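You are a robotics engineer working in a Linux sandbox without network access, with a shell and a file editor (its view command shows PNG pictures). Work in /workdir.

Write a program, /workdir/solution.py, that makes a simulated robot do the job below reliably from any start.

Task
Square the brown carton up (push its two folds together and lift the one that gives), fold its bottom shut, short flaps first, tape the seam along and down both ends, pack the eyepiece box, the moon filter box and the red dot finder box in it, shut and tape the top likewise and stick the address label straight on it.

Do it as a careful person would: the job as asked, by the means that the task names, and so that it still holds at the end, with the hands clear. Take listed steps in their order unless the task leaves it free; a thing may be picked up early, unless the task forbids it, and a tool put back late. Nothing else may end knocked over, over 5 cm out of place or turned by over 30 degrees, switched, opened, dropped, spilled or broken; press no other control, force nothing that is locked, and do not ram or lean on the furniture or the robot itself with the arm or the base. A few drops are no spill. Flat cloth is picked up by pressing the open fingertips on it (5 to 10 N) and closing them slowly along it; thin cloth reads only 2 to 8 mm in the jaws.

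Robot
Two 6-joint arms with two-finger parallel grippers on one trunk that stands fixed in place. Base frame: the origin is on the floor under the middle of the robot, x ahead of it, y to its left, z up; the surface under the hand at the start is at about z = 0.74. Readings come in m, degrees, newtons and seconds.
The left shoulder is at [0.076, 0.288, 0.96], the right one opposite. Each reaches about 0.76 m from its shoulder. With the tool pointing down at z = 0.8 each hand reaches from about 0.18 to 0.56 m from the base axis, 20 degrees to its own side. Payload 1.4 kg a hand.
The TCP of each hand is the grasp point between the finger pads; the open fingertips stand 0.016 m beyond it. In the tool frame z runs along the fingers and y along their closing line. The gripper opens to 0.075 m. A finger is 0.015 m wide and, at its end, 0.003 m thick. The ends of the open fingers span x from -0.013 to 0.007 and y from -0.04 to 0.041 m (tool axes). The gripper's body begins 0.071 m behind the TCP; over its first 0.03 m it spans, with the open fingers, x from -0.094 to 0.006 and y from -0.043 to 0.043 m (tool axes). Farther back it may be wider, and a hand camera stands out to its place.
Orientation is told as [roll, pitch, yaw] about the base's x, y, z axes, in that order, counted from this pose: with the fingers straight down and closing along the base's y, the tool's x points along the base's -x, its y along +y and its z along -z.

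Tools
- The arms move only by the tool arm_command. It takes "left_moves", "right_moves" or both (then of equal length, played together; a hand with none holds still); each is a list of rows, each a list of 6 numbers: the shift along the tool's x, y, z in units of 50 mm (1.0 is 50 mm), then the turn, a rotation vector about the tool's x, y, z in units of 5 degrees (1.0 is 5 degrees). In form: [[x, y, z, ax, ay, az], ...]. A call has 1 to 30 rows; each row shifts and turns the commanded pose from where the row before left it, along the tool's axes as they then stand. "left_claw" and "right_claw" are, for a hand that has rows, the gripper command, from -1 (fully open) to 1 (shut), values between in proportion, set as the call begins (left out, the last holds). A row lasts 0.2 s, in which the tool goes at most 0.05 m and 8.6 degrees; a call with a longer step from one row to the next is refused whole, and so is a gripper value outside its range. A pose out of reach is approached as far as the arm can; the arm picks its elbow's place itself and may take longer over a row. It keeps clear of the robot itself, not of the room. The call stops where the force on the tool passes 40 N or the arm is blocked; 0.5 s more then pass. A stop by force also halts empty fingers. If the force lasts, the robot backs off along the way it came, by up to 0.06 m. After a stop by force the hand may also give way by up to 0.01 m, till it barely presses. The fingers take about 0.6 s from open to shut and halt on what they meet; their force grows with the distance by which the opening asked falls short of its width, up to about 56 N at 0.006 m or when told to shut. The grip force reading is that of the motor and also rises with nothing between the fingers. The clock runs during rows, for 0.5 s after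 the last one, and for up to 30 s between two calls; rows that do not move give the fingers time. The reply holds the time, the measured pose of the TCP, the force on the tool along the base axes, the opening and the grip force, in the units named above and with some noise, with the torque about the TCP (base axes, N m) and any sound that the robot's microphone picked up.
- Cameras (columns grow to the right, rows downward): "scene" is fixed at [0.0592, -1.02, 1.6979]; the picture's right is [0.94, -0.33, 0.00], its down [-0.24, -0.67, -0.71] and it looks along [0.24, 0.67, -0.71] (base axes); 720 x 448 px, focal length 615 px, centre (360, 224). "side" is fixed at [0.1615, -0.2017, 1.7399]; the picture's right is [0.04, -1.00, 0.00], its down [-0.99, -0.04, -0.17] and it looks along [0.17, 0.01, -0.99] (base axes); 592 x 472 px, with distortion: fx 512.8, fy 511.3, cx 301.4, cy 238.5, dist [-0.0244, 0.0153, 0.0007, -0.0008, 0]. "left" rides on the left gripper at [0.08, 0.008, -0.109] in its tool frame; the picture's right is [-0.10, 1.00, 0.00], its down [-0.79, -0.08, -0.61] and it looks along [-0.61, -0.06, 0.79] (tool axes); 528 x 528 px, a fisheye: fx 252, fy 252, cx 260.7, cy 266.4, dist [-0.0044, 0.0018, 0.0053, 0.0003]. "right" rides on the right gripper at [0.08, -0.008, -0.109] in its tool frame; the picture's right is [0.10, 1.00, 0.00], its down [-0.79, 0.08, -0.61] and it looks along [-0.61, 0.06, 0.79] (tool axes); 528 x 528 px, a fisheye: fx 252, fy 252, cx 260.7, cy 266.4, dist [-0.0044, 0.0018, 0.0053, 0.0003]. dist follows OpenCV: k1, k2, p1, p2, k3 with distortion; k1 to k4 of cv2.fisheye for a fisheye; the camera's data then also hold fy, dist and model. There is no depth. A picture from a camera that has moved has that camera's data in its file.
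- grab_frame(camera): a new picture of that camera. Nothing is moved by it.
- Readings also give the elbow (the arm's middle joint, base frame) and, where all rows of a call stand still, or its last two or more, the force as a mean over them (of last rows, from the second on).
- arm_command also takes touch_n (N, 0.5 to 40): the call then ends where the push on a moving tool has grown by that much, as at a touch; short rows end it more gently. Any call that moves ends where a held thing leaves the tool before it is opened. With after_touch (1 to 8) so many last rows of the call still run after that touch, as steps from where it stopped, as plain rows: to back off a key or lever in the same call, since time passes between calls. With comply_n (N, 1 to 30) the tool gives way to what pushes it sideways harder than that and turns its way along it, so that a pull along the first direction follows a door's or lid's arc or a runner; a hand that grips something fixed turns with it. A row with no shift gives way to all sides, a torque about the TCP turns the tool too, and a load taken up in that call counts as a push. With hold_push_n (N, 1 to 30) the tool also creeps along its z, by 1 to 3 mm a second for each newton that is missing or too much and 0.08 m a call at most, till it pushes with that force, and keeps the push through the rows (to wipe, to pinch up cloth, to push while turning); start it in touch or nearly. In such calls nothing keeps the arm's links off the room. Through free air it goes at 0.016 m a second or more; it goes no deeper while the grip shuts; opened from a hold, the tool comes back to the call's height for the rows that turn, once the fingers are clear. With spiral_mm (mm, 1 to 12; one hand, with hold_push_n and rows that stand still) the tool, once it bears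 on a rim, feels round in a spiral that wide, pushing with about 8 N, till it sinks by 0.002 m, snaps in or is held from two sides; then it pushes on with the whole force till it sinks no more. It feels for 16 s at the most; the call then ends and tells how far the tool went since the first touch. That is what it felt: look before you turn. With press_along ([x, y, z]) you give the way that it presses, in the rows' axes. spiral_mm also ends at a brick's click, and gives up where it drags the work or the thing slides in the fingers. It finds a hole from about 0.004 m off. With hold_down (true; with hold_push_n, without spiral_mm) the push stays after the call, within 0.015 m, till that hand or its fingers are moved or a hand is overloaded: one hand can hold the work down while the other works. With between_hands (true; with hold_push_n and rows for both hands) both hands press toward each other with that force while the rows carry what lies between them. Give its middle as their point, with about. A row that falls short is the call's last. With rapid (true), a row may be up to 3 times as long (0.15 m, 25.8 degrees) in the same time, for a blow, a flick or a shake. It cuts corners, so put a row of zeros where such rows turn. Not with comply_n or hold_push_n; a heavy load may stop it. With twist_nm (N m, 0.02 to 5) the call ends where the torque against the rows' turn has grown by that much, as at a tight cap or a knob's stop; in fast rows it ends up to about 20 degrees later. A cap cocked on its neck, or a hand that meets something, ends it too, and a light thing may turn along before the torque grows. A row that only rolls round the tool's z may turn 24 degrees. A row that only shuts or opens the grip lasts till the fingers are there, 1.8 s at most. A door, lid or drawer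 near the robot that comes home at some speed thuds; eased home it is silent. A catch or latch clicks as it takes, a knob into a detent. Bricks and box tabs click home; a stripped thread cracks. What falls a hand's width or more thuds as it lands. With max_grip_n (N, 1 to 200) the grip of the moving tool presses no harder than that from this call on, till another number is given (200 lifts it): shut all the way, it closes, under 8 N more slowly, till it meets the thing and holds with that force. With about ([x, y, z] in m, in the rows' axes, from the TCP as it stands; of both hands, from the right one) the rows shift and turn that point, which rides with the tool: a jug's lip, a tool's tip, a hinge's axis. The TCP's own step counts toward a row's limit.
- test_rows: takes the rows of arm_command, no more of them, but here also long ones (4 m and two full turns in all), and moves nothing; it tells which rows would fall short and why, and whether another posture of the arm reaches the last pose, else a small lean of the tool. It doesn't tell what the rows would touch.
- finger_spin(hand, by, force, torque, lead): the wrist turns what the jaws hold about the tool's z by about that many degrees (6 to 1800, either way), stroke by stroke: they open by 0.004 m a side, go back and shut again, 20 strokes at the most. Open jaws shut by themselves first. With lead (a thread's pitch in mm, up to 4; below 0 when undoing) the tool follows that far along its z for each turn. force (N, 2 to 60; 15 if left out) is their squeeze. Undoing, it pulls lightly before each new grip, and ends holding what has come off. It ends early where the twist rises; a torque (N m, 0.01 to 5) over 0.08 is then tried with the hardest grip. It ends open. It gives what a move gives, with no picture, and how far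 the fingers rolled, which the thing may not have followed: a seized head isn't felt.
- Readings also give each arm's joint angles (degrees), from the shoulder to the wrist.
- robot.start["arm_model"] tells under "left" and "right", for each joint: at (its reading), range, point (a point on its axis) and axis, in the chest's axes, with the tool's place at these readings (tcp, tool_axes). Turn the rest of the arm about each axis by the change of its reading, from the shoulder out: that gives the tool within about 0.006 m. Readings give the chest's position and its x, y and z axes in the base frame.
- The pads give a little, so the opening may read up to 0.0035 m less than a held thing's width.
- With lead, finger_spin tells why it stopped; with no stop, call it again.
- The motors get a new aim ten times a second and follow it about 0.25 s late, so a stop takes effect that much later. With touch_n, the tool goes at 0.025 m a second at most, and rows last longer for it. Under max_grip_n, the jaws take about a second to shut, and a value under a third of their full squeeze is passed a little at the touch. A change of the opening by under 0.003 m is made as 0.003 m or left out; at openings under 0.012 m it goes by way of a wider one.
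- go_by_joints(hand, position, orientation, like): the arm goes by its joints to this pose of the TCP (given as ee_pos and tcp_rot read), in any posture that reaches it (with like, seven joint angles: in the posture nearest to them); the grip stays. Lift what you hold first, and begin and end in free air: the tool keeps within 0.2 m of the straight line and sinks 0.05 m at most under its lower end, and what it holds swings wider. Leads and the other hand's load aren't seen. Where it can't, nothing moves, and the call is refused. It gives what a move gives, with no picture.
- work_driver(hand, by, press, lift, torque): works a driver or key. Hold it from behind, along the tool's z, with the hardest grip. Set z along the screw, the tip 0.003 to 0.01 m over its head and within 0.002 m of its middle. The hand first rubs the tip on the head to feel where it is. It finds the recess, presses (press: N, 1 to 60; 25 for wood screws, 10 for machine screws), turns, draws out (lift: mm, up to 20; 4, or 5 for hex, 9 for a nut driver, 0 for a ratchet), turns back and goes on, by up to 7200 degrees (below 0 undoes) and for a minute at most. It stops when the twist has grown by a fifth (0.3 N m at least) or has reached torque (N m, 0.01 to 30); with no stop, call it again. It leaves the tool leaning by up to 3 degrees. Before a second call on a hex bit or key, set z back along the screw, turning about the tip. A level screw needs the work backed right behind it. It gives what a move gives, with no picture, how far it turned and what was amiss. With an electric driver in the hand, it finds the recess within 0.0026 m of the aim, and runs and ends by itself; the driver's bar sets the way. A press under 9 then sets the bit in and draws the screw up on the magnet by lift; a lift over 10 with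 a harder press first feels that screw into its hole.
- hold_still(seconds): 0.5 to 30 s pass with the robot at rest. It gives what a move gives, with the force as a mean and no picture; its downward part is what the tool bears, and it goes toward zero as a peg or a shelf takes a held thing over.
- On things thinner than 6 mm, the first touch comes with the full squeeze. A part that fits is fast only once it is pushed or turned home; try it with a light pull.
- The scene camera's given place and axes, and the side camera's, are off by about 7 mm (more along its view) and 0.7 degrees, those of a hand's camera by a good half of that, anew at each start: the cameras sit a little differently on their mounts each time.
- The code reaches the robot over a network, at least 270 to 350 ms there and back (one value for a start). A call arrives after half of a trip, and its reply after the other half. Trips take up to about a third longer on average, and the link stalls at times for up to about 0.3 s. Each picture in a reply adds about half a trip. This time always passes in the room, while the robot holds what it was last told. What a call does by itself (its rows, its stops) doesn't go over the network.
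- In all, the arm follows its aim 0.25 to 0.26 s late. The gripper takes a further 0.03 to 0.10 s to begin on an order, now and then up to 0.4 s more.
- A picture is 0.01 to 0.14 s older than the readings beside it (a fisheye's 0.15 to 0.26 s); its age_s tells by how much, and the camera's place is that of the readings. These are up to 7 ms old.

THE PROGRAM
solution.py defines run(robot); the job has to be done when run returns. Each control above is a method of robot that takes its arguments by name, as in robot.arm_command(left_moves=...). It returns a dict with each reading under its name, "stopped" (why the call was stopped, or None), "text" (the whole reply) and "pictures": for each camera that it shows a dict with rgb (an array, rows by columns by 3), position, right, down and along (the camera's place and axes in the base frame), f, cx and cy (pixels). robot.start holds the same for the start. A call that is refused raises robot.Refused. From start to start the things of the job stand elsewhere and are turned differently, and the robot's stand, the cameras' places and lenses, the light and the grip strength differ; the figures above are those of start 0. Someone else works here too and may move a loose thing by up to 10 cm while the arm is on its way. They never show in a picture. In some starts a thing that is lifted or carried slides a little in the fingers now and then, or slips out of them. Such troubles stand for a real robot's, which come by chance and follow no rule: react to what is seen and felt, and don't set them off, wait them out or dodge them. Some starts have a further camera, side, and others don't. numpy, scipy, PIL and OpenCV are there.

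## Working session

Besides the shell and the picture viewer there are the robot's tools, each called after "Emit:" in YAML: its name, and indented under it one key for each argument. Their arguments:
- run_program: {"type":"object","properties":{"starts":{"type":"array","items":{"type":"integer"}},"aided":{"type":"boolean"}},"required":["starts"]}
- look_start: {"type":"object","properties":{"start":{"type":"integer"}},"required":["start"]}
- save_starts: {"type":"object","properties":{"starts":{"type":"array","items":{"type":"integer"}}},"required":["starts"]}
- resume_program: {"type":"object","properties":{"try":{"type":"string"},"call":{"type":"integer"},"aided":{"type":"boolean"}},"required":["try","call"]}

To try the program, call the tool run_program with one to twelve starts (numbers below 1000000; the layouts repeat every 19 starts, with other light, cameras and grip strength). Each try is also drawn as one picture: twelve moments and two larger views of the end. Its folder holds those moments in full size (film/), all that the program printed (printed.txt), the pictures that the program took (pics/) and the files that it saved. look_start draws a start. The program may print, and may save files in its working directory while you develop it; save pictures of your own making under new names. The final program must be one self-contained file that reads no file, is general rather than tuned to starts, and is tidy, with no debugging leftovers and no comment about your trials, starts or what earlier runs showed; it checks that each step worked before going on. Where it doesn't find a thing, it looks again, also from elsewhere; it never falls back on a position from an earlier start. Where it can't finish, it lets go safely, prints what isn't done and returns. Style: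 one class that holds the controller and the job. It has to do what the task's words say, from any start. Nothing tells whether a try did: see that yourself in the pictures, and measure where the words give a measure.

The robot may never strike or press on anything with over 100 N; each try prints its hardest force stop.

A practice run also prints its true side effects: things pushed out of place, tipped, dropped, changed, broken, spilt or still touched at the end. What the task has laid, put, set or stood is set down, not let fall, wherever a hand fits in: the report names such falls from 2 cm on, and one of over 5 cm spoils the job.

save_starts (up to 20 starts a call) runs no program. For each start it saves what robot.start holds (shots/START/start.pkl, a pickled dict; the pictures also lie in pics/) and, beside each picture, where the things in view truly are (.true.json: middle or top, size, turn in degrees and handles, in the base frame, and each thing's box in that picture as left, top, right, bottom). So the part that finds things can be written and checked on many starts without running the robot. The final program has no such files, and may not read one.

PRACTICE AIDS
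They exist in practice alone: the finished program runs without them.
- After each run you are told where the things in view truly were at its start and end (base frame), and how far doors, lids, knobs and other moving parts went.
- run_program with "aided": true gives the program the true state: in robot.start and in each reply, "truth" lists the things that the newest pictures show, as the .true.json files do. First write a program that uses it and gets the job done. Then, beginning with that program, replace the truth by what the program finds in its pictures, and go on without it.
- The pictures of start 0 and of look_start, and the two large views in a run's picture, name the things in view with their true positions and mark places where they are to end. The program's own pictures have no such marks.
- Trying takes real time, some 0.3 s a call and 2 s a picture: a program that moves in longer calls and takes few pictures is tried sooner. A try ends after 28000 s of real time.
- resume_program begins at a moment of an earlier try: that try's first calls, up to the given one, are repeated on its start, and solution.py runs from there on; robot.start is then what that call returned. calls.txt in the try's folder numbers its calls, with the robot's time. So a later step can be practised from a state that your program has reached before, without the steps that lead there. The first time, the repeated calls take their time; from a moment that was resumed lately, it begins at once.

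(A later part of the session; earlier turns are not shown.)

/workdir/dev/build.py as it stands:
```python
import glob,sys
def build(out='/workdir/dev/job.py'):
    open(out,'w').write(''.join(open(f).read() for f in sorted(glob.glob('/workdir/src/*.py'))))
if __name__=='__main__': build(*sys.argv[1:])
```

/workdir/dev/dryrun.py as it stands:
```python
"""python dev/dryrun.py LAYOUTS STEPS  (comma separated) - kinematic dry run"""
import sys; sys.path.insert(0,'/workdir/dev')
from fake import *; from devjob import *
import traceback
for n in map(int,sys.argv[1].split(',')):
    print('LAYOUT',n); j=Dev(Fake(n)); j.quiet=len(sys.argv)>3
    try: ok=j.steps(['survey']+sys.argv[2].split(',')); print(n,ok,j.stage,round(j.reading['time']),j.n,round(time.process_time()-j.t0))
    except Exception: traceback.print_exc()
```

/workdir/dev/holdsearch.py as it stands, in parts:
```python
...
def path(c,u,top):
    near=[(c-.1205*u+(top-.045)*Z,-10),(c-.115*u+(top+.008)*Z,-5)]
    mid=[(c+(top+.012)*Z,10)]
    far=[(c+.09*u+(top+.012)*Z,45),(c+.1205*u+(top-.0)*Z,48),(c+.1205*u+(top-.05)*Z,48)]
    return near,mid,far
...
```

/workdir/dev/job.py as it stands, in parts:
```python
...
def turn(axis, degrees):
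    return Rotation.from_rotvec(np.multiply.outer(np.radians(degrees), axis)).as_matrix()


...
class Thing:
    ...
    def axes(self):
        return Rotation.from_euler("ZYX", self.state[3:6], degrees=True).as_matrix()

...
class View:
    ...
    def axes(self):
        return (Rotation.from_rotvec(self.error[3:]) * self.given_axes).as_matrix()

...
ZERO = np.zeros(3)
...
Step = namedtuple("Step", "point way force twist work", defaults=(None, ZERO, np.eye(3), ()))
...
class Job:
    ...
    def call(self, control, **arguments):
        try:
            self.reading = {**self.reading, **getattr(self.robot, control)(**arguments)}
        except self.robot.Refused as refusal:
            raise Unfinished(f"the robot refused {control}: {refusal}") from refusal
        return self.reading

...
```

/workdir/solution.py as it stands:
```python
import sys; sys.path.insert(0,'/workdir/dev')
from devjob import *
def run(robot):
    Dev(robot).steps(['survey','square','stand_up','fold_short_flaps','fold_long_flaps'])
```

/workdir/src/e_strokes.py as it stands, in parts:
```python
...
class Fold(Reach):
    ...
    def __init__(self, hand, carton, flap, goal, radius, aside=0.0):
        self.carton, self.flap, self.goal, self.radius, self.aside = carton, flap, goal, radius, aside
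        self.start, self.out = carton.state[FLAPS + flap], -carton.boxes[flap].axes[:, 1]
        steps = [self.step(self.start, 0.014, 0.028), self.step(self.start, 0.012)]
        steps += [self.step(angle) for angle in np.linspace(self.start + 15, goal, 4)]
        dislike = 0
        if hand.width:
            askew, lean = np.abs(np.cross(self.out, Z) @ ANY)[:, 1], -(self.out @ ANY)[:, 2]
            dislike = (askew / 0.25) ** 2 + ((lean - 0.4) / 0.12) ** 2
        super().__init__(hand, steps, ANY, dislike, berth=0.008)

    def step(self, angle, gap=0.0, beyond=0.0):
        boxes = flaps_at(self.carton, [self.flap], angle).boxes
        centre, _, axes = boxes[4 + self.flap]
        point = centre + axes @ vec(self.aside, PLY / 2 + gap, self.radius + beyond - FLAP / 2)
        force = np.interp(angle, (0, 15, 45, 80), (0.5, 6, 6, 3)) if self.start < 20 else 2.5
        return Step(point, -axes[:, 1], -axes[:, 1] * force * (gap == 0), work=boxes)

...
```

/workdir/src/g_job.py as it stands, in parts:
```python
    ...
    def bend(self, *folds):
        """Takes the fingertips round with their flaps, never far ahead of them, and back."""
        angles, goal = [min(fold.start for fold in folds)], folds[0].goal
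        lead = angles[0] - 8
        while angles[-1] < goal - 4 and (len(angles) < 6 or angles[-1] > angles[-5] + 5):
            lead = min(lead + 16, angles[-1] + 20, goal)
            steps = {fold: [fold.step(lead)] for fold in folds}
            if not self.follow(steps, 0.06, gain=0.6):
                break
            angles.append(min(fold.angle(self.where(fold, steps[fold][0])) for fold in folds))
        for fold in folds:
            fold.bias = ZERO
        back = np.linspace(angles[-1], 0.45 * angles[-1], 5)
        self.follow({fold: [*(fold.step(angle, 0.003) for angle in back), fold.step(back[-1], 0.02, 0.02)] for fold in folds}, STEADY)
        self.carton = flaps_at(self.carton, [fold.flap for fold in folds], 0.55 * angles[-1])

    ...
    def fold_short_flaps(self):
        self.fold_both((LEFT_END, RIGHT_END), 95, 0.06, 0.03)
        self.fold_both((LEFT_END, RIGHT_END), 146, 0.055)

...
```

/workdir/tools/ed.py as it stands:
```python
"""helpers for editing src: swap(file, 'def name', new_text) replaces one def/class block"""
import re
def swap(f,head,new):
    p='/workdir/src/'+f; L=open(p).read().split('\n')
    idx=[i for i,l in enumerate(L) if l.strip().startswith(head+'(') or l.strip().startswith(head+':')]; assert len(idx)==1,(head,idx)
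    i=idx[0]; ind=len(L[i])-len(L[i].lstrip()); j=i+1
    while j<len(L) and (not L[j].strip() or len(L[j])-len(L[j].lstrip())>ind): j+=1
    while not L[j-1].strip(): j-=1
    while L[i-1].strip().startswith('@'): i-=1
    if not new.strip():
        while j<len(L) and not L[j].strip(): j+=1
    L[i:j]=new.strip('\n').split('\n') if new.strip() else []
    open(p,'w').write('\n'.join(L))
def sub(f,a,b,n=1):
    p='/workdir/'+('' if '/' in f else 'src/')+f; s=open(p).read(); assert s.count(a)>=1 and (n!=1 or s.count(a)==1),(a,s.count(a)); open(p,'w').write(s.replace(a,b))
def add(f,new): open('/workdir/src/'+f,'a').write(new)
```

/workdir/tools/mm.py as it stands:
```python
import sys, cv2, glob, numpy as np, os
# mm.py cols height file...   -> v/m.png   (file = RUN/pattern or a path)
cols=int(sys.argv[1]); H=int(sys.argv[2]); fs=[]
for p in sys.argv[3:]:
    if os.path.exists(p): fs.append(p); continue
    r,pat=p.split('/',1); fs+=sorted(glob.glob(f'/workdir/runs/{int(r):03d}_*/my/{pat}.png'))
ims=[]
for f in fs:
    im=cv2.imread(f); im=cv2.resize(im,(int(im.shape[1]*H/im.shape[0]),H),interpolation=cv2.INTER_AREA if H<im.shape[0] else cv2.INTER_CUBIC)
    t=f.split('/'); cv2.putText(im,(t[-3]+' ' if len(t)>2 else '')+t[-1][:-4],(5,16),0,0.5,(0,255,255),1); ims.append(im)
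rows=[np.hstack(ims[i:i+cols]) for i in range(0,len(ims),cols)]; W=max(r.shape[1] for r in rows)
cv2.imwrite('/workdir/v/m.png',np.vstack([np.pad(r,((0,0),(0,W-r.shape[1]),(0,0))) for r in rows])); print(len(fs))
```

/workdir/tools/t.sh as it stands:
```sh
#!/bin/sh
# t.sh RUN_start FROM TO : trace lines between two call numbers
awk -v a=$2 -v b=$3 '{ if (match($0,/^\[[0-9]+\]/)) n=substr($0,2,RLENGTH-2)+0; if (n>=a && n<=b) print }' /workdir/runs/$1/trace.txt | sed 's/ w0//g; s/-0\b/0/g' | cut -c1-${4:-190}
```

```bash
cd /workdir; tools/t.sh 055_start4 85 200 170
```

```text
[85] 200 travel |l 350,-43,1021 e1,-1,-4 F2,-1,1 w30 |r 490,-234,1024 e-3,1,1 F-4,1,-2 w30 
[86] 202 settle |l 349,-44,994 e-1,-1,3 F0,0,0 w30 |r 488,-232,993 e0,-2,-4 F5,-1,1 w30 
[87] 203 settle |l 351,-43,994 e-3,-1,1 F-2,1,0 w30 |r 487,-232,996 e-2,-1,-4 F-2,1,0 w30 
[88] 204 bend |l 364,-69,999 e-6,15,-9 F-1,3,0 w30 |r 479,-212,995 e11,-13,-5 F3,-2,1 w30 C=357,-175,866,-55,90 rB=9 lB=10
[89] 206 bend |l 368,-79,995 e-8,20,-3 F-4,6,1 w30 |r 471,-198,991 e21,-18,0 F4,-5,1 w30 rB=24 lB=20 bB=0
[90] 207 bend |l 375,-91,987 e-1,7,14 F-4,5,3 w30 |r 465,-187,983 e20,-11,8 F2,-3,4 w30 rB=38 lB=36 fB=-2 bB=-2
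[91] 209 bend |l 380,-99,978 e2,-3,28 F-2,2,4 w30 |r 462,-180,977 e18,-8,15 F3,-4,4 w30 rB=47 lB=48 fB=-4 bB=-4 fT=0
[92] 210 bend |l 389,-105,966 e7,-5,31 F-2,4,5 w30 |r 459,-173,965 e16,-6,15 F1,-3,5 w30 C=362,-177,866,-55,90 rB=61 lB=62 W=85
[93] 211 bend |l 393,-110,950 e14,-10,37 F-1,2,5 w30 |r 454,-168,949 e13,-6,13 F2,-2,3 w30 C=364,-178,866,-55,90 lB=80 rB=78 fB=-2 bB=-2 W=87
[94] 212 bend |l 392,-111,932 e18,-12,35 F2,0,3 w30 |r 453,-165,938 e12,-5,17 F1,-2,4 w30 lB=97 rB=88
[95] 215 bend |l 375,-88,1004 e-1,0,-6 F0,1,0 w30 |r 463,-186,1012 e-2,0,-1 F-2,0,0 w30 C=362,-176,866,-55,90 lB=50 rB=45
[96] 218 travel |l 421,24,1033 e-1,-2,3 F1,0,1 w30 |r 350,-208,1085 e1,0,1 F0,-1,2 w30 
  track 99 sc62 at 426,-134,866 y126 err 0,0,0 y1.0 W85/87 fl 1,49,-3,45 {'lB': 50, 'rB': 45} guess 5,2,0 y1
  99 fold_b l0.6/t27a130c136 r5.8/t27a-110c-121
[100] 226 travel |l 377,-77,990 e-1,1,3 F0,0,0 |r 460,-188,1000 e0,-3,8 F-1,-1,0 
[101] 227 settle |l 367,-61,966 e-3,-2,-6 F2,-3,0 |r 471,-203,977 e-3,0,7 F2,0,2 
[102] 228 settle |l 368,-60,969 e-4,0,-5 F-2,3,-2 |r 474,-203,977 e-5,0,2 F-2,0,-1 
[103] 230 bend |l 376,-74,957 e-3,5,3 F-2,2,-1 |r 466,-184,961 e4,-5,2 F2,-1,2 C=361,-173,866,-54,90 lB=57 rB=54
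[104] 231 bend |l 382,-82,950 e-9,7,4 F-5,5,1 |r 465,-180,951 e3,-2,1 F2,-2,2 C=363,-175,866,-54,90 lB=68 rB=67
[105] 232 bend |l 386,-87,940 e-9,7,10 F-5,6,3 |r 463,-178,940 e3,-2,4 F1,-1,3 C=365,-177,866,-54,90 lB=82 rB=79
[106] 233 bend |l 390,-91,925 e-6,4,19 F-1,1,5 |r 462,-177,928 e4,-2,8 F1,0,4 lB=100 rB=92
[107] 235 bend |l 398,-99,912 e5,-8,17 F3,-3,3 |r 464,-179,914 e3,2,15 F0,0,5 rB=109 lB=110
[108] 236 bend |l 391,-91,891 e7,-11,4 F3,-4,2 |r 466,-180,899 e2,7,16 F0,1,3 rB=123 lB=132
[109] 237 bend |l 385,-82,889 e9,-16,8 F4,-4,2 |r 470,-186,888 e0,11,15 F-1,2,4 lB=140 rB=136
[110] 238 bend |l 382,-80,886 e9,-16,6 F3,-4,1 |r 470,-186,888 e0,13,12 F0,2,3 lB=144
[111] 241 bend |l 390,-91,985 e0,4,5 F-3,3,-1 |r 459,-173,985 e-2,-1,-5 F1,0,-1 lB=78 rB=74
[112] 243 travel |l 384,-53,1090 e0,-2,-6 F-1,0,-1 |r 459,-172,985 e-2,-1,-5 F0,0,0 
[113] 245 travel |l 384,-53,1091 e0,-2,-5 F0,0,-1 |r 358,-206,1089 e3,0,3 F1,0,0 
  track 116 sc63 at 428,-134,866 y126 err -1,0,0 y0.1 W88/87 fl 1,79,-3,75 {'lB': 78, 'rB': 74} guess 1,0,0 y0
== 116 fold_short_flaps t=245 cpu=5 wall=47
  116 fold_b l0.1/t45a116c122 r0.3/t63a-100c-139
[117] 249 travel |l 496,-66,1012 e-2,-1,9 F2,-1,1 |r 336,-206,1000 e-1,0,2 F0,0,1 
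[118] 251 settle |l 494,-67,972 e0,1,-13 F3,-2,0 |r 337,-203,973 e-1,-1,3 F0,0,2 
[119] 252 settle |l 497,-67,987 e-2,-2,-1 F-2,0,-2 |r 338,-204,972 e-5,1,-2 F-1,2,-1 
[120] 253 settle |l 496,-66,985 e-2,-2,-1 F1,-2,1 |r 340,-204,974 e-3,0,-1 F-2,1,0 
[121] 255 bend |l 479,-79,981 e10,11,-8 F4,-1,0 |r 359,-193,977 e-9,-3,-2 F-2,0,-1 C=370,-185,866,-51,90 fB=5 bB=4
[122] 256 bend |l 477,-82,980 e37,32,2 F5,5,2 |r 367,-185,971 e-22,-2,1 F-7,-4,2 C=373,-184,866,-52,90 fB=12 bB=9 W=90
[123] 258 bend |l 486,-77,980 e54,46,11 F6,10,1 |r 374,-177,969 e-31,-7,-3 F-10,-7,4 C=382,-178,866,-53,90 fT=-2 bT=4
[124] 259 bend |l 481,-95,991 e54,44,4 F5,10,1 |r 362,-182,964 e-26,-3,-8 F-6,-8,2 C=380,-180,866,-58,85 fB=9 bB=12 bT=2
[125] 260 bend |l 494,-91,987 e79,49,12 F15,8,3 |r 372,-175,965 e-43,-9,-12 F-14,-8,3 C=386,-177,866,-59,88 fT=0
[126] 263 bend |l 503,-61,1009 e-1,0,9 F-4,2,-1 |r 336,-205,992 e-2,2,-8 F0,1,-1 C=377,-191,866,-50,90 fB=1 bB=2 fT=2
[127] 265 travel |l 376,-55,1081 e3,-3,-7 F1,-1,0 |r 348,-237,1067 e1,0,-3 F0,0,-1 
  track 130 sc61 at 435,-141,866 y129 err -2,1,0 y-1.0 W90/89 fl 0,78,1,75 {'lB': 78, 'rB': 74} guess 7,-8,0 y3
== 130 fold_long_flaps t=265 cpu=6 wall=68
```

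```bash
cd /workdir; cat runs/033_start4/solution.py; cut -c1-220 runs/033_start4/printed.txt; cat runs/034_start4/solution.py; cut -c1-220 runs/034_start4/printed.txt
```

```text
import sys; sys.path.insert(0,'/workdir/dev')
from core import *
def run(robot):
    s=Core(robot); s.changes()
    c,u=s.upright(); c[2]=0; n=np.cross(u,Z)
    R={h:side(h,u,35) for h in SG}
    def at(h,th,r=.055,F=0):
        sg=SG[h]; t=np.radians(th); d=Z*np.cos(t)-sg*u*np.sin(t); nn=-sg*u*np.cos(t)-Z*np.sin(t)
        q=c+sg*.105*u+.913*Z+r*d-.0035*nn; return loaded(h,q-support(R[h],0,nn),R[h],F*nn,q)
    def both(*a,**k): s.move({h:[at(h,*x) for x in a] for h in SG},**k)
    s.move({h:[(s.cmd[h][0]+V(0,0,1.03-s.cmd[h][0][2]),s.cmd[h][1]),(at(h,60)[0]+.05*Z,R[h])] for h in SG},claw={L:1,Rt:1})
    both((60,),(90,.055,2),(110,.055,3),v=.06,hold=2); s.show('110')
    both((90,),(55,),v=.06,hold=2); s.show('rel')
    both((90,.055,2),(110,.055,3),(120,.055,3),v=.06,hold=2); s.show('120'); s.call('hold_still',seconds=20); s.show('held')
    both((90,),(55,),v=.06,hold=2); s.show('rel')
    both((90,.055,2),(110,.055,3),(125,.055,3),(135,.055,4),v=.06,hold=2); s.show('135')
    both((145,.055,4),v=.06,hold=2); s.show('145'); s.snap('scene')
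    both((120,),(90,),(55,),v=.06,hold=2); s.show('rel'); s.call('hold_still',seconds=10); s.show('wait'); s.mark()
[132] 110 |l 392,-54,917 e4,-9,18 r-3,-2,-0 F1,-1,3 w0 |r 384,-172,916 e7,4,11 r2,-2,0 F0,1,3 w0 lB=110 rB=108 bT=1
[133] rel |l 391,-42,950 e-2,-2,-9 r1,0,0 F-1,-0,-0 w0 |r 379,-185,950 e-2,1,-8 r-0,1,-0 F-0,0,-1 w0 lB=70 rB=67
[134] 120 |l 395,-52,910 e7,-13,20 r-4,-2,-1 F0,-2,3 w0 |r 383,-175,908 e7,6,11 r2,-2,0 F0,1,3 w0 lB=118 rB=117
[135] held |l 393,-51,908 e6,-13,18 r-4,-2,-1 F-0,-1,3 w0 |r 382,-175,907 e6,6,10 r2,-2,0 F0,1,3 w0 lB=120
[136] rel |l 391,-41,947 e-2,-2,-12 r1,1,0 F-0,-0,-1 w0 |r 380,-185,951 e-1,1,-8 r-0,2,-1 F-0,-0,-2 w0 lB=74 rB=70
[137] 135 |l 388,-42,888 e1,-19,12 r-4,-1,-1 F0,-3,2 w0 |r 380,-185,893 e7,10,10 r3,-2,0 F0,2,3 w0 rB=136 lB=142
[138] 145 |l 390,-38,884 e1,-23,14 r-4,-2,-2 F1,-4,4 w0 |r 381,-192,886 e7,11,9 r3,-2,0 F1,2,4 w0 rB=146 lB=146
[140] rel |l 389,-40,946 e-4,-0,-12 r1,1,-0 F0,-1,-1 w0 |r 379,-186,952 e-2,0,-7 r-0,2,-0 F1,0,-1 w0 lB=88 rB=83
[141] wait |l 390,-40,948 e-3,-0,-11 r1,1,-0 F-0,-0,-1 w0 |r 379,-186,953 e-2,0,-6 r-0,1,-0 F0,0,-1 w0 
== mark 141 t=294.0 
import sys; sys.path.insert(0,'/workdir/dev')
from steps import *
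def run(robot):
    s=Core(robot); s.changes()
    c,u=s.upright(); c[2]=0; n=np.cross(u,Z)
    R={L:side(L,u,52,0,18),Rt:side(Rt,u,58,0,-8)}
    def geo(h,th,off=0):
        e=-SG[h]*n; t=np.radians(th); d=Z*np.cos(t)-e*np.sin(t); nn=-e*np.cos(t)-Z*np.sin(t)
        return c+.075*e+.917*Z+.060*d-(.0035+off)*nn+SG[h]*.006*u,nn
    def at(h,th,F=0,off=0,b=0):
        q,nn=geo(h,th,off); p,R_=loaded(h,q-support(R[h],0,nn),R[h],F*nn,q); return p+b,R_
    s.move({h:[(s.cmd[h][0]+V(0,0,1.03-s.cmd[h][0][2]),side(h,u,50)),(at(h,0,0,.02)[0]+.04*Z,R[h])] for h in SG})
    s.move({h:[at(h,0,0,.02)] for h in SG},v=.06); s.show('at'); s.mark()
    b={h:np.zeros(3) for h in SG}
    for th in(6,14,24,34,46,58,70,82,90):
        s.move({h:[at(h,th,np.interp(th,[0,20,55,80],[0,8,9,5]),0,b[h])] for h in SG},v=.05,hold=1); o=''
        for h in SG:
            q,nn=geo(h,th); p,R_=s.pose(h); m=p+support(R_,0,nn); b[h]=np.clip(b[h]+.6*(q-m),-.025,.025)
        s.show(f'th{th}')
    s.snap('scene'); s.snap(L)
    s.move({h:[at(h,t) for t in(70,50,30)] for h in SG},v=.08,hold=1); s.show('back')
    s.move({h:[(at(h,30)[0]+.05*Z+.06*SG[h]*u,side(h,u,50))] for h in SG}); s.snap(L); s.snap('scene'); s.mark()
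[143] at |l 281,-87,996 e-2,-0,6 r-1,-1,-0 F0,0,1 w0 |r 491,-137,983 e2,-1,-7 r-1,1,-0 F4,-1,0 w0 
== mark 143 t=298.2 
[144] th6 |l 308,-87,990 e-14,0,-5 r1,2,-1 F-2,-0,2 w0 |r 460,-134,984 e10,-4,-5 r-0,-2,-0 F4,-1,1 w0 C=309,-100,866,-97,90 bB=6 fB=4 lB=84 W=89
[145] th14 |l 318,-87,989 e-30,-3,-6 r0,5,-3 F-6,3,1 w0 |r 452,-135,984 e26,-7,-4 r-0,-6,-1 F6,-2,0 w0 C=310,-99,866,-101,90 bB=10 fB=11 W=91
[146] th24 |l 328,-89,986 e-36,-10,2 r-1,5,-5 F-8,2,2 w0 |r 447,-136,982 e41,-9,1 r0,-11,-1 F7,-2,1 w0 bB=15 fB=23
[147] th34 |l 334,-90,983 e-34,-13,15 r-3,4,-5 F-8,5,6 w0 |r 440,-135,980 e44,-9,6 r1,-12,-1 F8,-2,3 w0 bB=24 fB=27
[148] th46 |l 351,-91,968 e-19,-17,22 r-4,1,-4 F-4,1,5 w0 |r 424,-130,972 e38,-4,10 r1,-11,-1 F6,-3,5 w0 C=306,-98,866,-101,90 bB=40 fB=57 lB=87 rB=88 fT=3 bT=-1
[149] th58 |l 357,-90,958 e-6,-17,28 r-5,-2,-2 F-2,1,5 w0 |r 415,-129,966 e31,-0,15 r2,-9,-0 F4,-2,6 w0 C=303,-97,866,-101,90 bB=51 fB=69 fT=5
[150] th70 |l 360,-96,954 e1,-15,27 r-5,-3,-1 F-3,1,3 w0 |r 416,-127,962 e23,1,18 r3,-7,-0 F4,-2,6 w0 bB=55 fB=75
[151] th82 |l 361,-100,950 e0,-15,28 r-4,-3,-1 F-2,0,4 w0 |r 417,-125,956 e24,2,23 r3,-6,-0 F4,-2,6 w0 bB=60 fB=78 lB=89
[152] th90 |l 370,-99,940 e7,-16,32 r-5,-4,-1 F-0,0,4 w0 |r 406,-123,940 e20,7,22 r4,-6,0 F2,-1,6 w0 bB=83 fB=89 rB=90
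[155] back |l 336,-94,982 e3,-3,-3 r-0,-0,-1 F1,-1,0 w0 |r 436,-130,985 e-3,1,1 r-0,0,-0 F-3,0,-1 w0 C=307,-98,866,-100,90 fB=48 bB=44 lB=87 rB=87 fT=2
== mark 158 t=317.2 
```

```bash
cd /workdir
cat > /tmp/e.py <<'E'
import sys; sys.path.insert(0,'/workdir/tools')
from ed import *
sub('e_strokes.py','''        return Step(point, -axes[:, 1], -axes[:, 1] * force * (gap == 0), work=boxes)''','''        return Step(point, -axes[:, 1], -axes[:, 1] * force * (gap == 0), turn(axes[:, 0], np.interp(angle, (100, 150), (0, -16))), boxes)''')
sub('e_strokes.py','np.linspace(self.start + 15, goal, 4)','np.linspace(self.start + 15, goal, 5)')
sub('g_job.py','''        for fold in folds:
            fold.bias = ZERO
''','''        if goal > 120:
            self.call("hold_still", seconds=4)
        for fold in folds:
            fold.bias = ZERO
''')
sub('g_job.py','146, 0.055','155, 0.053')
E
python /tmp/e.py && python dev/build.py && python dev/dryrun.py 4,7,11,2 square,stand_up,fold_short_flaps,fold_long_flaps 2>&1 | cut -c1-160 | grep -E "fold_b|True|False|UNF"
```

```text
  45 fold_b l0.6/t36a82c24 r0.8/t45a-116c-160
  61 fold_b l0.2/t36a98c88 r6.0/t45a-90c-90
  79 fold_b l0.5/t63a95c157 r0.0/t27a-110c-72
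4 True fold_long_flaps 150 94 16
  46 fold_b l1.1/t36a176c-129 r4.1/t54a-124c-164
  61 fold_b l4.2/t36a160c-159 r8.8/t27a-110c-72
  78 fold_b l0.1/t54a124c-158 r0.0/t36a-106c-69
7 True fold_long_flaps 155 93 25
  45 fold_b l1.4/t36a82c24 r1.3/t45a-116c-160
  61 fold_b l0.2/t36a98c88 r7.5/t45a-103c-126
  78 fold_b l0.2/t54a112c77 r0.2/t63a-111c-53
11 True fold_long_flaps 158 93 17
  45 fold_b l0.9/t36a82c24 r1.0/t45a-116c-160
  62 fold_b l0.4/t36a98c88 r5.3/t45a-90c-90
  80 fold_b l0.3/t63a85c124 r0.0/t18a-120c-59
2 True fold_long_flaps 152 95 21
```

```bash
cd /workdir; echo "054_start4 84" > dev/resume.txt
```

```text
(no output)
```

Emit:
resume_program:
  try: "054_start4"
  call: 84
  aided: true

```text
start 4: the program ran to its end; ended at 280 s after 54 calls; force stops 0; side effects: none; picture: runs/056_start4/film.png
truly, at the start (base frame, m): brown carton middle [0.44, -0.12, 0.742], turned -90.0 degrees; eyepiece box middle [0.439, 0.325, 0.771], turned -99.0 degrees; brown carton inside top [0.395, -0.12, 0.818], turned -90.0 degrees; moon filter box middle [0.428, 0.256, 0.761], turned -99.0 degrees; red dot finder box middle [0.417, 0.187, 0.769], turned -99.0 degrees; address label middle [0.564, 0.16, 0.815], turned -90.0 degrees; brown carton left bottom flap middle [0.355, -0.09, 0.748], turned to 0.0 degrees (shut 90.0, open 0.0); brown carton front bottom flap middle [0.351, -0.12, 0.742], turned to 0.0 degrees (shut 90.0, open 0.0); goods board middle [0.428, 0.256, 0.744], turned -99.0 degrees; brown carton left wall middle [0.44, -0.09, 0.748], turned to 2.0 degrees (shut 90.0, open 0.0); brown carton back bottom flap middle [0.351, -0.27, 0.751], turned to 0.0 degrees (shut 90.0, open 0.0); brown carton right bottom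 flap middle [0.355, -0.3, 0.744], turned to -0.0 degrees (shut 90.0, open 0.0); brown carton back wall middle [0.44, -0.27, 0.751], turned to 178.0 degrees (shut 90.0, open 0.0); brown carton left top flap middle [0.525, -0.09, 0.748], turned to 0.0 degrees (shut 90.0, open 0.0); brown carton front top flap middle [0.529, -0.12, 0.742], turned to 0.0 degrees (shut 90.0, open 0.0); brown carton right wall middle [0.44, -0.3, 0.744], turned to 2.0 degrees (shut 90.0, open 0.0)
truly, at the end (base frame, m): brown carton middle [0.333, -0.208, 0.866], turned -57.0 degrees; eyepiece box middle [0.439, 0.325, 0.771], turned -99.0 degrees; brown carton inside top [0.397, -0.166, 0.911], turned -57.0 degrees; moon filter box middle [0.428, 0.256, 0.761], turned -99.0 degrees; red dot finder box middle [0.417, 0.187, 0.769], turned -99.0 degrees; address label middle [0.564, 0.16, 0.815], turned -90.0 degrees; brown carton front bottom flap middle [0.347, -0.199, 0.951], turned to 26.6 degrees (shut 90.0, open 0.0); brown carton back bottom flap middle [0.455, -0.136, 0.953], turned to 18.4 degrees (shut 90.0, open 0.0); brown carton right bottom flap middle [0.438, -0.225, 0.914], turned to 89.2 degrees (shut 90.0, open 0.0); brown carton left bottom flap middle [0.36, -0.112, 0.911], turned to 92.8 degrees (shut 90.0, open 0.0); brown carton left wall middle [0.34, -0.079, 0.866], turned to 87.4 degrees (shut 90.0, open 0.0); brown carton right wall middle [0.458, -0.258, 0.866], turned to 87.4 degrees (shut 90.0, open 0.0); brown carton back wall middle [0.465, -0.129, 0.866], turned to 92.6 degrees (shut 90.0, open 0.0); brown carton front top flap middle [0.332, -0.209, 0.778], turned to -0.4 degrees (shut 90.0, open 0.0); brown carton left top flap middle [0.34, -0.08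, 0.781], turned to 1.2 degrees (shut 90.0, open 0.0); brown carton right top flap middle [0.457, -0.258, 0.781], turned to -0.0 degrees (shut 90.0, open 0.0)
truly, parts that move: brown carton left bottom flap turns from 90 (shut) to 0 (open) degrees: 0 at the start, 0 to 154.7 on the way, 92.8 at the end; brown carton front bottom flap turns from 90 (shut) to 0 (open) degrees: 0 at the start, -4.1 to 53 on the way, 26.6 at the end; brown carton left wall turns from 90 (shut) to 0 (open) degrees: 2 at the start, 2 to 87.4 on the way, 87.4 at the end; brown carton back bottom flap turns from 90 (shut) to 0 (open) degrees: 0 at the start, -3.8 to 39.1 on the way, 18.4 at the end; brown carton right bottom flap turns from 90 (shut) to 0 (open) degrees: -0 at the start, -0 to 149.5 on the way, 89.2 at the end; brown carton back wall turns from 90 (shut) to 0 (open) degrees: 178 at the start, 92.6 to 178 on the way, 92.6 at the end; brown carton left top flap turns from 90 (shut) to 0 (open) degrees: 0 at the start, 0 to 1.2 on the way, 1.2 at the end; brown carton front top flap turns from 90 (shut) to 0 (open) degrees: 0 at the start, -14.9 to 5 on the way, -0.4 at the end
  track 99 sc61 at 426,-135,866 y125 err -1,-0,0 y0.3 W87/87 fl 1,52,-2,47 {'lB': 51, 'rB': 45} guess 5,1,0 y1
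  track 118 sc61 at 425,-132,866 y125 err -0,2,0 y0.1 W87/87 fl -1,52,-3,98 {'lB': 99, 'rB': 99} guess -1,3,0 y-0
== 118 fold_short_flaps t=250 cpu=4 wall=61
  track 138 sc58 at 397,-167,866 y123 err -2,1,0 y0.0 W87/87 fl 19,52,26,98 {'lB': 93, 'fB': 27, 'bB': 18, 'rB': 89, 'bT': 6} guess -28,-35,0 y-2
== 138 fold_long_flaps t=279 cpu=6 wall=100
```

```bash
cd /workdir; tools/t.sh 056_start4 99 200 150; cat runs/044_start4/solution.py runs/045_start4/solution.py; cut -c1-200 runs/044_start4/printed.txt runs/045_start4/printed.txt
```

```text
[100] 224 travel |l 381,-83,985 e-8,0,-1 F-1,0,0 |r 464,-186,998 e-5,0,1 F-3,0,-1 
[101] 226 settle |l 370,-66,964 e-4,-4,-5 F1,-2,0 |r 473,-202,977 e-2,1,5 F1,0,1 
[102] 227 settle |l 372,-64,966 e-2,-4,-6 F1,0,0 |r 475,-203,977 e-3,0,1 F-2,0,-1 
[103] 228 bend |l 381,-78,959 e-3,3,3 F-2,2,0 |r 465,-189,958 e6,-5,-1 F4,-1,2 C=360,-173,866,-55,90 lB=59 rB=56
[104] 230 bend |l 384,-81,951 e-3,2,10 F-3,3,2 |r 463,-186,950 e5,-2,3 F3,-2,2 lB=68 rB=66
[105] 231 bend |l 388,-86,936 e-5,3,12 F-2,2,3 |r 460,-183,939 e5,-2,6 F1,-1,2 C=362,-175,866,-55,90 lB=87 rB=80
[106] 232 bend |l 389,-89,925 e-3,1,17 F-1,2,3 |r 460,-182,927 e4,0,10 F1,0,4 rB=94 lB=99
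[107] 233 bend |l 396,-95,913 e8,-11,21 F1,0,2 |r 459,-179,911 e3,5,9 F1,0,4 rB=110 lB=109
[108] 235 bend |l 391,-88,900 e10,-13,19 F-2,1,2 |r 462,-182,900 e2,9,8 F1,1,3 rB=123 lB=124
[109] 236 bend |l 384,-81,891 e12,-16,18 F1,-1,1 |r 466,-188,890 e0,14,7 F2,2,4 lB=138 rB=137
[110] 237 bend |l 378,-74,879 e10,-17,7 F2,-4,1 |r 468,-194,886 e-3,20,11 F0,3,2 lB=153 rB=144
[111] 238 bend |l 377,-72,879 e9,-16,0 F0,-1,-1 |r 469,-198,883 e-1,18,11 F-2,3,1 rB=149 lB=155
[113] 246 bend |l 395,-99,981 e1,0,6 F-2,3,-1 |r 456,-176,973 e0,-2,-10 F2,0,0 C=360,-175,866,-55,90 rB=99 lB=99
[114] 248 travel |l 374,-58,1086 e1,-5,-8 F0,0,-1 |r 457,-175,975 e1,-1,-8 F0,0,-1 
[115] 250 travel |l 374,-58,1087 e1,-5,-8 F-1,-1,-1 |r 347,-205,1082 e2,2,1 F1,0,2 
  track 118 sc61 at 425,-132,866 y125 err 0,2,0 y0.1 W87/87 fl -1,52,-3,98 {'lB': 99, 'rB': 99} guess -1,3,0 y0
== 118 fold_short_flaps t=250 cpu=4 wall=61
  118 fold_b l0.2/t45a116c101 r0.5/t72a-109c-96
[119] 256 travel |l 502,-61,1006 e0,3,0 F-4,3,-1 |r 334,-204,998 e0,-1,5 F1,-2,1 
[120] 258 settle |l 498,-62,973 e1,1,-8 F4,-2,1 |r 336,-200,969 e0,-1,5 F1,-2,1 
[121] 259 settle |l 498,-61,977 e1,2,-13 F0,0,-2 |r 338,-201,968 e-2,0,2 F-1,0,0 
[122] 260 settle |l 496,-63,981 e-1,2,-5 F-1,2,0 |r 336,-202,967 e-4,0,-1 F-1,1,-1 
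[123] 262 bend |l 480,-77,981 e14,8,-5 F2,1,2 |r 359,-189,973 e-8,1,-2 F-4,-1,0 C=363,-174,866,-55,90 fB=5 bB=6 lB=96 rB=95
[124] 263 bend |l 472,-83,979 e44,19,15 F7,2,4 |r 367,-175,979 e-18,0,-8 F-6,-4,0 C=364,-172,866,-55,90 fB=16 bB=14
[125] 264 bend |l 467,-88,978 e45,29,18 F2,8,2 |r 380,-167,972 e-15,0,-3 F-6,-5,2 fB=34 bB=20
[126] 266 bend |l 462,-93,976 e47,34,21 F4,8,3 |r 385,-163,966 e-14,0,-4 F-4,-5,1 fB=44 bB=26
[127] 267 bend |l 459,-104,974 e45,36,22 F0,7,3 |r 389,-161,963 e-12,-3,-4 F-6,-4,1 C=361,-175,866,-58,90 fB=53 bB=33
[128] 268 bend |l 444,-133,973 e36,9,27 F5,-2,3 |r 403,-152,970 e-2,1,9 F-2,-1,4 C=334,-194,866,-63,90 bB=31 fB=40 bT=-2 fT=5
[129] 269 bend |l 447,-132,968 e30,-3,32 F6,-1,5 |r 411,-150,969 e12,-2,32 F-6,0,15 C=334,-196,866,-62,90 fB=43 bT=3 fT=-1
[130] 270 bend |l 451,-129,965 e38,-8,42 F6,0,6 |r 416,-148,968 e22,0,49 F-7,0,20 C=341,-195,866,-61,90 bB=33 fB=51 bT=9 fT=-7
[131] 272 bend |l 452,-127,962 e51,-9,51 F7,-1,5 |r 420,-150,965 e31,3,62 F-9,0,22 C=348,-198,865,-58,90 bB=35 fB=48 bT=16 fT=-12
[132] 273 bend |l 451,-126,958 e54,-13,59 F7,1,8 |r 420,-150,965 e41,4,72 F-8,0,23 C=351,-199,864,-57,91 bB=39 fB=44 bT=19 fT=-15
[133] 274 bend |l 450,-123,955 e50,-17,64 F7,0,6 |r 416,-151,966 e44,3,70 F-4,-1,20 C=349,-200,865,-57,90 bT=17 fT=-13
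[134] 276 bend |l 470,-96,1013 e-3,-1,2 F-4,3,-2 |r 368,-173,1010 e-1,1,-6 F0,0,-2 C=333,-208,866,-57,90 fB=27 bB=18 lB=93 rB=89 bT=6 fT=0
[135] 279 travel |l 372,-52,1085 e2,-2,-3 F-1,2,-2 |r 345,-236,1066 e0,1,-5 F0,0,-1 
  track 138 sc58 at 397,-167,866 y123 err -2,1,0 y0.0 W87/87 fl 19,52,26,98 {'lB': 93, 'fB': 27, 'bB': 18, 'rB': 89, 'bT': 6} guess -28,-35,0 y-2
== 138 fold_long_flaps t=279 cpu=6 wall=100
import sys; sys.path.insert(0,'/workdir/dev')
from steps import *
import world
def run(robot):
    s=Core(robot); s.changes(); world.ROLLER[:]=(.1455,-.0355,0)
    s.to(L,V(.33,.10,1.02),down(-30,-15))
    t=s.T['brown carton']; u=dirv(t['yaw']+180); n=np.cross(u,Z); c=V(*t['centre'][:2],0)+.0767*n; top=.9205
    def go(a,z,tau,F=(0,0,0),tag='',**k):
        s.move({Rt:[gunpose(c+a*u+(top+z)*Z,u,tau,F)]},hold=1,**k); r,G=roller(s); r=r-c-top*Z
        s.show(f'{tag} roller {V(r@u,r@n,r[2])*1000//1} tau {np.degrees(np.arcsin(-G[:,0]@u)):.0f}',(Rt,)); return r@u,r[2]
    gun_ready(s,V(.46,-.439,.769),np.eye(3),[gunpose(c-.175*u+.94*Z,u,-10)]); s.show('gun'); s.mark()
    R=side(L,u,32); q=c+.055*u+top*Z; sp=support(R,0,-Z)
    s.to(L,q-sp+.07*Z,R,claw=-.7)
    s.move({L:[loaded(L,q-sp+z*Z,R,-F*Z,q+z*Z) for z,F in((.04,4),(.015,10),(0,15))]},v=.06,hold=1); s.show('hold',(L,))
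    go(-.145,-.06,-10,v=.06); s.snap(L)
    a0,_=go(-.1205,-.06,-10,6*u,'press',v=.04); s.mark()
    if s.dry: a0=-.1205
    go(a0,-.03,-10,6*u+2*Z,'up',v=.04); go(a0,-.008,-10,5*u+2*Z,'up',v=.04)
    go(a0+.005,.004,-8,4*u-1*Z,'edge',v=.03); go(a0+.015,.006,-5,2*u-5*Z,'edge',v=.03); _,z0=go(-.05,.006,0,2*u-7*Z,'top',v=.04); s.snap('scene'); s.mark()
    s.move({L:[(q-sp+.01*Z,R),(q-sp+.05*Z+.02*u,R)]},v=.1)
    R2=tilted(90,58,270); q2=c+.01*u+.042*n+top*Z; sp2=support(R2,0,-Z)
    s.move({L:[(q2-sp2+.03*Z+.06*Y,R2)]},claw={L:1})
    if s.dry: z0=.004
    for a,tau in((.0,15),(.04,30),(.075,42)): go(a,z0,tau,u-7*Z,'top',v=.04,w=25)
    s.to(L,q2-sp2+.025*Z); s.move({L:[loaded(L,q2-sp2,R2,-13*Z,q2)]},v=.06,hold=1); s.show('hold',(L,)); s.snap('scene'); s.mark()
    go(.09,z0,42,-6*Z,'top',v=.03); go(.10,z0,42,-4*Z,'top',v=.03); go(.108,z0-.004,42,-3*Z,'edge',v=.03)
    a1,_=go(.11,z0-.012,42,-3*u-Z,'edge',v=.03); a1,_=go(.11,z0-.02,42,-5*u-Z,'wall',v=.03)
    for z in(-.035,-.05,-.065): go(.11,z0+z,42,-5*u-Z,'wall',v=.03)
    s.snap('scene'); s.mark()
    for tau in(32,22): go(.11,z0-.06,tau,-4*u,'cut',w=15)
    go(.135,z0-.055,30,v=.04); go(.14,.04,20); go(.0,.08,0); s.to(L,q2-sp2+.04*Z,R2); s.snap('scene'); s.to(L,c+.16*u+.95*Z,side(L,u,40)); s.snap(L); s.mark()
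import sys; sys.path.insert(0,'/workdir/dev')
from steps import *
import world
def run(robot):
    s=Core(robot); s.changes(); world.ROLLER[:]=(.1455,-.0355,0)
    t=s.T['brown carton']; u=dirv(t['yaw']+180); n=np.cross(u,Z); c=V(*t['centre'][:2],0)+.0767*n; top=.9205
    def go(a,z,tau,F=(0,0,0),tag='',**k):
        s.move({Rt:[gunpose(c+a*u+(top+z)*Z,u,tau,F)]},hold=1,**k); r,G=roller(s); r=r-c-top*Z
        s.show(f'{tag} roller {V(r@u,r@n,r[2])*1000//1} tau {np.degrees(np.arcsin(-G[:,0]@u)):.0f}',(Rt,)); return r@u,r[2]
    if not held(s): return
    R2=tilted(90,58,270); q2=c+.01*u+.042*n+top*Z; sp2=support(R2,0,-Z)
    z0=.007
    for a in np.arange(.095,.15,.008):
        a1,z1=go(a,z0,42,-4.5*Z,'top',v=.04)
        if z1<z0-.010: break
    if s.dry: a1=.12
    go(a1,z0-.02,42,-Z,'edge',v=.03)
    a1,_=go(a1-.002,z0-.022,42,-4*u,'wall',v=.03)
    if s.dry: a1=.12
    for z in(-.035,-.05,-.065,-.075): go(a1,z0+z,42,-5*u-Z,'wall',v=.03)
    s.snap('scene'); s.mark()
    for tau in(32,22): go(a1,z0-.06,tau,-4*u,'cut',w=15)
    go(a1+.025,z0-.055,30,v=.04); go(.14,.04,20); go(.0,.08,0); s.to(L,q2-sp2+.04*Z,R2); s.snap('scene'); s.to(L,c+.16*u+.95*Z,side(L,u,40)); s.snap(L); s.mark()
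[175] staged |r 434,-539,848 e-5,1,-9 r0,1,-0 F-0,1,-0 w51 G=480,-462,769,55,0 yello=613,-598,743,0,0 red l=613,-723,743,0,0 yello=728,-566,747,-90,90
[184] gun |l 331,100,1021 e1,-0,1 r-0,-0,0 F-0,1,-1 w0 |r 585,-292,1131 e1,-4,-29 r1,6,-2 F-2,1,-5 w22 C=349,-189,866,-46,90 G=591,-305,1080,146,88 fB=45 goods=428,256,744,-99,0
== mark 184 t=374.0 
[186] hold |l 371,-95,936 e31,-39,68 r-12,-10,0 F-0,-0,16 w63 lB=90 bB=88 fB=90 rB=90 bT=0
[187]  roller [-148.   -2.  -66.] tau -11 |r 567,-273,1044 e0,-5,-36 r1,7,-1 F3,-1,-3 w22 G=572,-286,992,150,88
[189] press roller [-110.   -4.  -63.] tau -13 |r 544,-253,1044 e30,-32,-12 r-6,-7,-6 F6,-5,-4 w22 G=549,-267,994,149,88
== mark 189 t=386.1 
[190] up roller [-110.   -1.  -33.] tau -11 |r 539,-247,1076 e34,-34,-21 r-7,-7,-7 F4,-4,-6 w22 G=546,-263,1026,148,88
     > heard: rip
[191] up roller [-111.   -1.  -11.] tau -11 |r 539,-247,1099 e28,-30,-25 r-6,-4,-7 F3,-5,-5 w22 G=546,-263,1049,148,89
     > heard: rip
[192] edge roller [-102.    0.    3.] tau -9 |r 529,-238,1114 e21,-21,-11 r-4,-4,-5 F2,-2,-2 w22 G=537,-253,1065,151,89
     > heard: rip
[193] edge roller [-74.  -2.   6.] tau -9 |r 510,-217,1117 e5,-2,4 r1,-0,-0 F1,-0,1 w22 G=516,-231,1068,158,88
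     > heard: rip
[194] top roller [-30.  -2.   5.] tau -4 |r 464,-176,1120 e8,-2,20 r1,-3,-0 F1,0,3 w22 G=473,-193,1073,-153,88
     > heard: rip
== mark 195 t=395.8 
[198] top roller [6. 4. 7.] tau 13 |r 398,-109,1122 e12,1,29 r2,-5,-1 F1,-0,3 w22 G=415,-136,1082,-49,88
     > heard: rip, rip
[199] top roller [46.  5.  8.] tau 28 |r 332,-48,1110 e10,0,29 r2,-4,-1 F2,-1,3 w22 G=356,-82,1079,-46,89
     > heard: rip
[200] top roller [83.  5.  8.] tau 40 |r 279,-0,1091 e7,-2,21 r1,-3,-1 F1,0,3 w22 G=307,-38,1069,-45,89
     > heard: rip
[202] hold |l 431,-83,929 e13,-22,81 r-12,-5,-3 F-2,4,13 w0 C=347,-190,866,-46,90
== mark 203 t=415.7 
[204] top roller [89.  1.  8.] tau 41 |r 270,6,1087 e5,-2,11 r-0,-2,-0 F0,-1,1 w22 G=297,-33,1067,-46,89
[205] top roller [93.  0.  8.] tau 43 |r 264,11,1085 e4,-4,-4 r-2,-1,-1 F1,-1,-2 w22 G=291,-28,1065,-47,89
[206] edge roller [100.   0.   8.] tau 43 |r 260,15,1085 e4,-5,-5 r-2,-0,-1 F0,-2,-2 w22 G=286,-23,1065,-46,89
     > heard: rip
[207] edge roller [84. -8.  9.] tau 45 |r 265,9,1079 e1,2,-8 r-1,2,0 F1,-0,-0 w22 G=289,-30,1062,-49,89
[208] wall roller [ 67. -20.   7.] tau 48 |r 270,0,1069 e-0,2,-6 r-1,2,1 F0,0,-2 w22 G=292,-41,1055,-52,87
[209] wall roller [ 62. -15.   6.] tau 49 |r 273,-1,1067 e2,1,7 r-0,-0,0 F-0,0,2 w22 G=295,-42,1054,-51,89
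[210] wall roller [ 55. -14.   6.] tau 51 |r 274,-2,1062 e4,-0,18 r-1,-2,0 F-1,1,4 w22 G=298,-44,1051,-50,90
[211] wall roller [ 50. -11.   4.] tau 53 |r 275,-1,1056 e5,0,27 r-2,-4,-0 F-1,1,8 w22 G=299,-45,1047,-51,91
== mark 212 t=428.6 
[213] cut roller [39. -7.  5.] tau 44 |r 300,-26,1080 e9,-11,13 r-4,-5,-3 F-2,-2,4 w22 G=322,-68,1062,-51,92
[214] cut roller [44. 15.  8.] tau 32 |r 323,-43,1104 e7,-7,15 r-1,-4,-2 F-1,-1,2 w22 C=349,-189,866,-46,90 G=345,-79,1075,-44,95
     > heard: snap, rip
[215]  roller [131.  13. -30.] tau 30 |r 267,14,1070 e3,-2,-12 r-2,1,-1 F-0,0,-4 w22 G=290,-20,1039,-45,90
     > heard: rip, rip
[216]  roller [139.   4.  41.] tau 20 |r 283,-3,1151 e-1,2,-37 r-5,4,0 F-0,-2,-6 w22 G=300,-32,1114,-50,87
[217]  roller [-4.  0. 81.] tau 1 |r 432,-149,1198 e-1,-3,-35 r-1,7,-1 F-1,0,-6 w22 G=442,-169,1151,-76,87
     > heard: snap
== mark 221 t=445.2 
[204] top roller [89.  0.  8.] tau 42 |r 262,17,1085 e4,-4,-2 r-2,-1,-0 F0,-1,-2 w22 G=286,-23,1065,-49,89
     > heard: rip
[205] top roller [96.  0.  8.] tau 43 |r 257,23,1084 e5,-5,-3 r-2,-1,-0 F0,-2,-1 w22 G=281,-18,1065,-49,89
[206] top roller [115.  -7. -12.] tau 40 |r 247,31,1069 e1,-2,-18 r-2,2,-0 F0,-1,-4 w22 G=270,-8,1047,-51,87
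[207] edge roller [118.   2. -13.] tau 40 |r 247,36,1068 e1,0,-16 r-2,3,0 F1,0,-3 w22 G=271,-3,1046,-49,88
[208] wall roller [110.   0. -13.] tau 42 |r 250,33,1065 e-10,19,-12 r4,5,4 F-2,3,-3 w22 G=271,-5,1044,-49,88
[209] wall roller [106.  -1. -25.] tau 42 |r 250,29,1054 e-13,22,-4 r6,5,5 F-4,3,-4 w22 C=352,-194,866,-46,90 G=273,-9,1033,-49,89
     > heard: rip
[210] wall roller [107.  -1. -38.] tau 42 |r 250,29,1040 e-13,22,-2 r6,5,5 F-4,3,-2 w22 G=273,-8,1019,-49,89
[211] wall roller [107.  -1. -54.] tau 42 |r 250,30,1024 e-13,22,-2 r6,5,5 F-4,4,-3 w22 G=273,-9,1004,-49,89
     > heard: rip
[212] wall roller [107.  -1. -64.] tau 42 |r 250,29,1014 e-13,22,-2 r6,5,5 F-4,4,-3 w22 G=273,-9,994,-49,89
== mark 213 t=430.4 
[214] cut roller [108.  -3. -61.] tau 33 |r 267,11,1034 e-16,19,-28 r1,6,6 F-3,2,-6 w22 G=287,-23,1005,-50,87
     > heard: snap
[215] cut roller [112.   3. -53.] tau 22 |r 289,-8,1055 e-18,21,-28 r1,7,6 F-5,4,-3 w22 G=306,-38,1019,-49,88
[216]  roller [135.  -1. -49.] tau 29 |r 257,23,1051 e-1,-4,-28 r-4,4,0 F0,-1,-4 w22 G=278,-13,1019,-51,88
[217]  roller [136.   4.  39.] tau 20 |r 280,5,1149 e3,1,-36 r-6,4,0 F-0,0,-6 w22 G=294,-24,1111,-51,88
[218]  roller [-8.  4. 81.] tau 1 |r 424,-147,1198 e5,-2,-36 r-2,7,-1 F-1,0,-5 w22 G=432,-166,1150,-72,88
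== mark 222 t=447.2 
```

```bash
cd /workdir; cat dev/replay.py; cat /tmp/tr.py /tmp/ov.py; python tools/mm.py 3 448 56/116_left 56/117_right 56/118_scene
```

```text
"""offline access to the views that a run saved"""
import sys,glob,re; sys.path.insert(0,'/workdir/dev')
from devjob import *
from lab import overlay,grid
def job(run,n=None):
    S=sorted(int(re.findall(r'state(\d+)',f)[0]) for f in glob.glob(f'/workdir/runs/{run}/state*.pkl')); k=max([x for x in S if n is None or x<=n] or S[:1])
    j=Dev.__new__(Dev); j.__dict__.update(pickle.load(open(f'/workdir/runs/{run}/state{k}.pkl','rb'))); j.fake=True; return j
def load(run,calls):
    vs=[];T={}
    for c in calls:
        for f in glob.glob(f'/workdir/runs/{run}/my/{c:03d}_*.pkl'):
            p,q,rd,t,things=pickle.load(open(f,'rb')); p['rgb']=cv2.imread(f[:-3]+'png')[...,::-1].copy(); v=View(f[:-4].split('_')[-1],p,q); v.readings=rd; vs.append(v); T.update(t)
    return vs,T,things
def looks(run): return [int(os.path.basename(f)[:3]) for f in sorted(glob.glob(f'/workdir/runs/{run}/my/*_scene.pkl'))]
import sys; sys.path.insert(0,'/workdir/dev')
from replay import *
for run in sys.argv[1:]:
    j=job(run,16)
    for n in looks(run)[1:]:
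        vs,T,things=load(run,range(n-2,n+1)); j.T=T
        try: c,yaw,W=j.truth_carton()
        except KeyError: continue
        if W<5: continue
        g=things['carton']; g=g.changed([0,1,2,3,6,7,8,9,10,11,12,13,14],[c[0]+.012,c[1]-.015,GROUND+.075*sin(W),yaw+4,W]+[0]*8)
        t0=time.time(); t,sc=j.find_carton(j.sight(vs),[lying(g,w) for w in np.arange(max(8,W-22),W+20,5)],(.035,.035,10),())
        print(run,n,f'sc{sc:.2f} err {mm(t.centre-c)} y{wrapped(t.yaw-yaw,180):.1f} W{t.state[6]:.1f}/{W} {time.time()-t0:.1f}s')
import sys; sys.path.insert(0,'/workdir/dev')
from replay import *
run,n=sys.argv[1],int(sys.argv[2]); j=job(run,16)
vs,T,things=load(run,range(n-2,n+1)); j.T=T; c,yaw,W=j.truth_carton()
g=things['carton']; g=g.changed([0,1,2,3,6,7,8,9,10,11,12,13,14],[c[0]-.003,c[1],c[2],yaw,W]+[0]*8); print(c,GROUND+.075*sin(W))
s=j.sight(vs); print(s.fit([g],[np.r_[ON_TABLE+(0,0,.004,0),0,0,4,[0]*8]],j.boxes('carton','table')))
grid([overlay(v,[g],about=g.centre,half=.25,H=520,gam=.7) for v in s.views],3)
3
```

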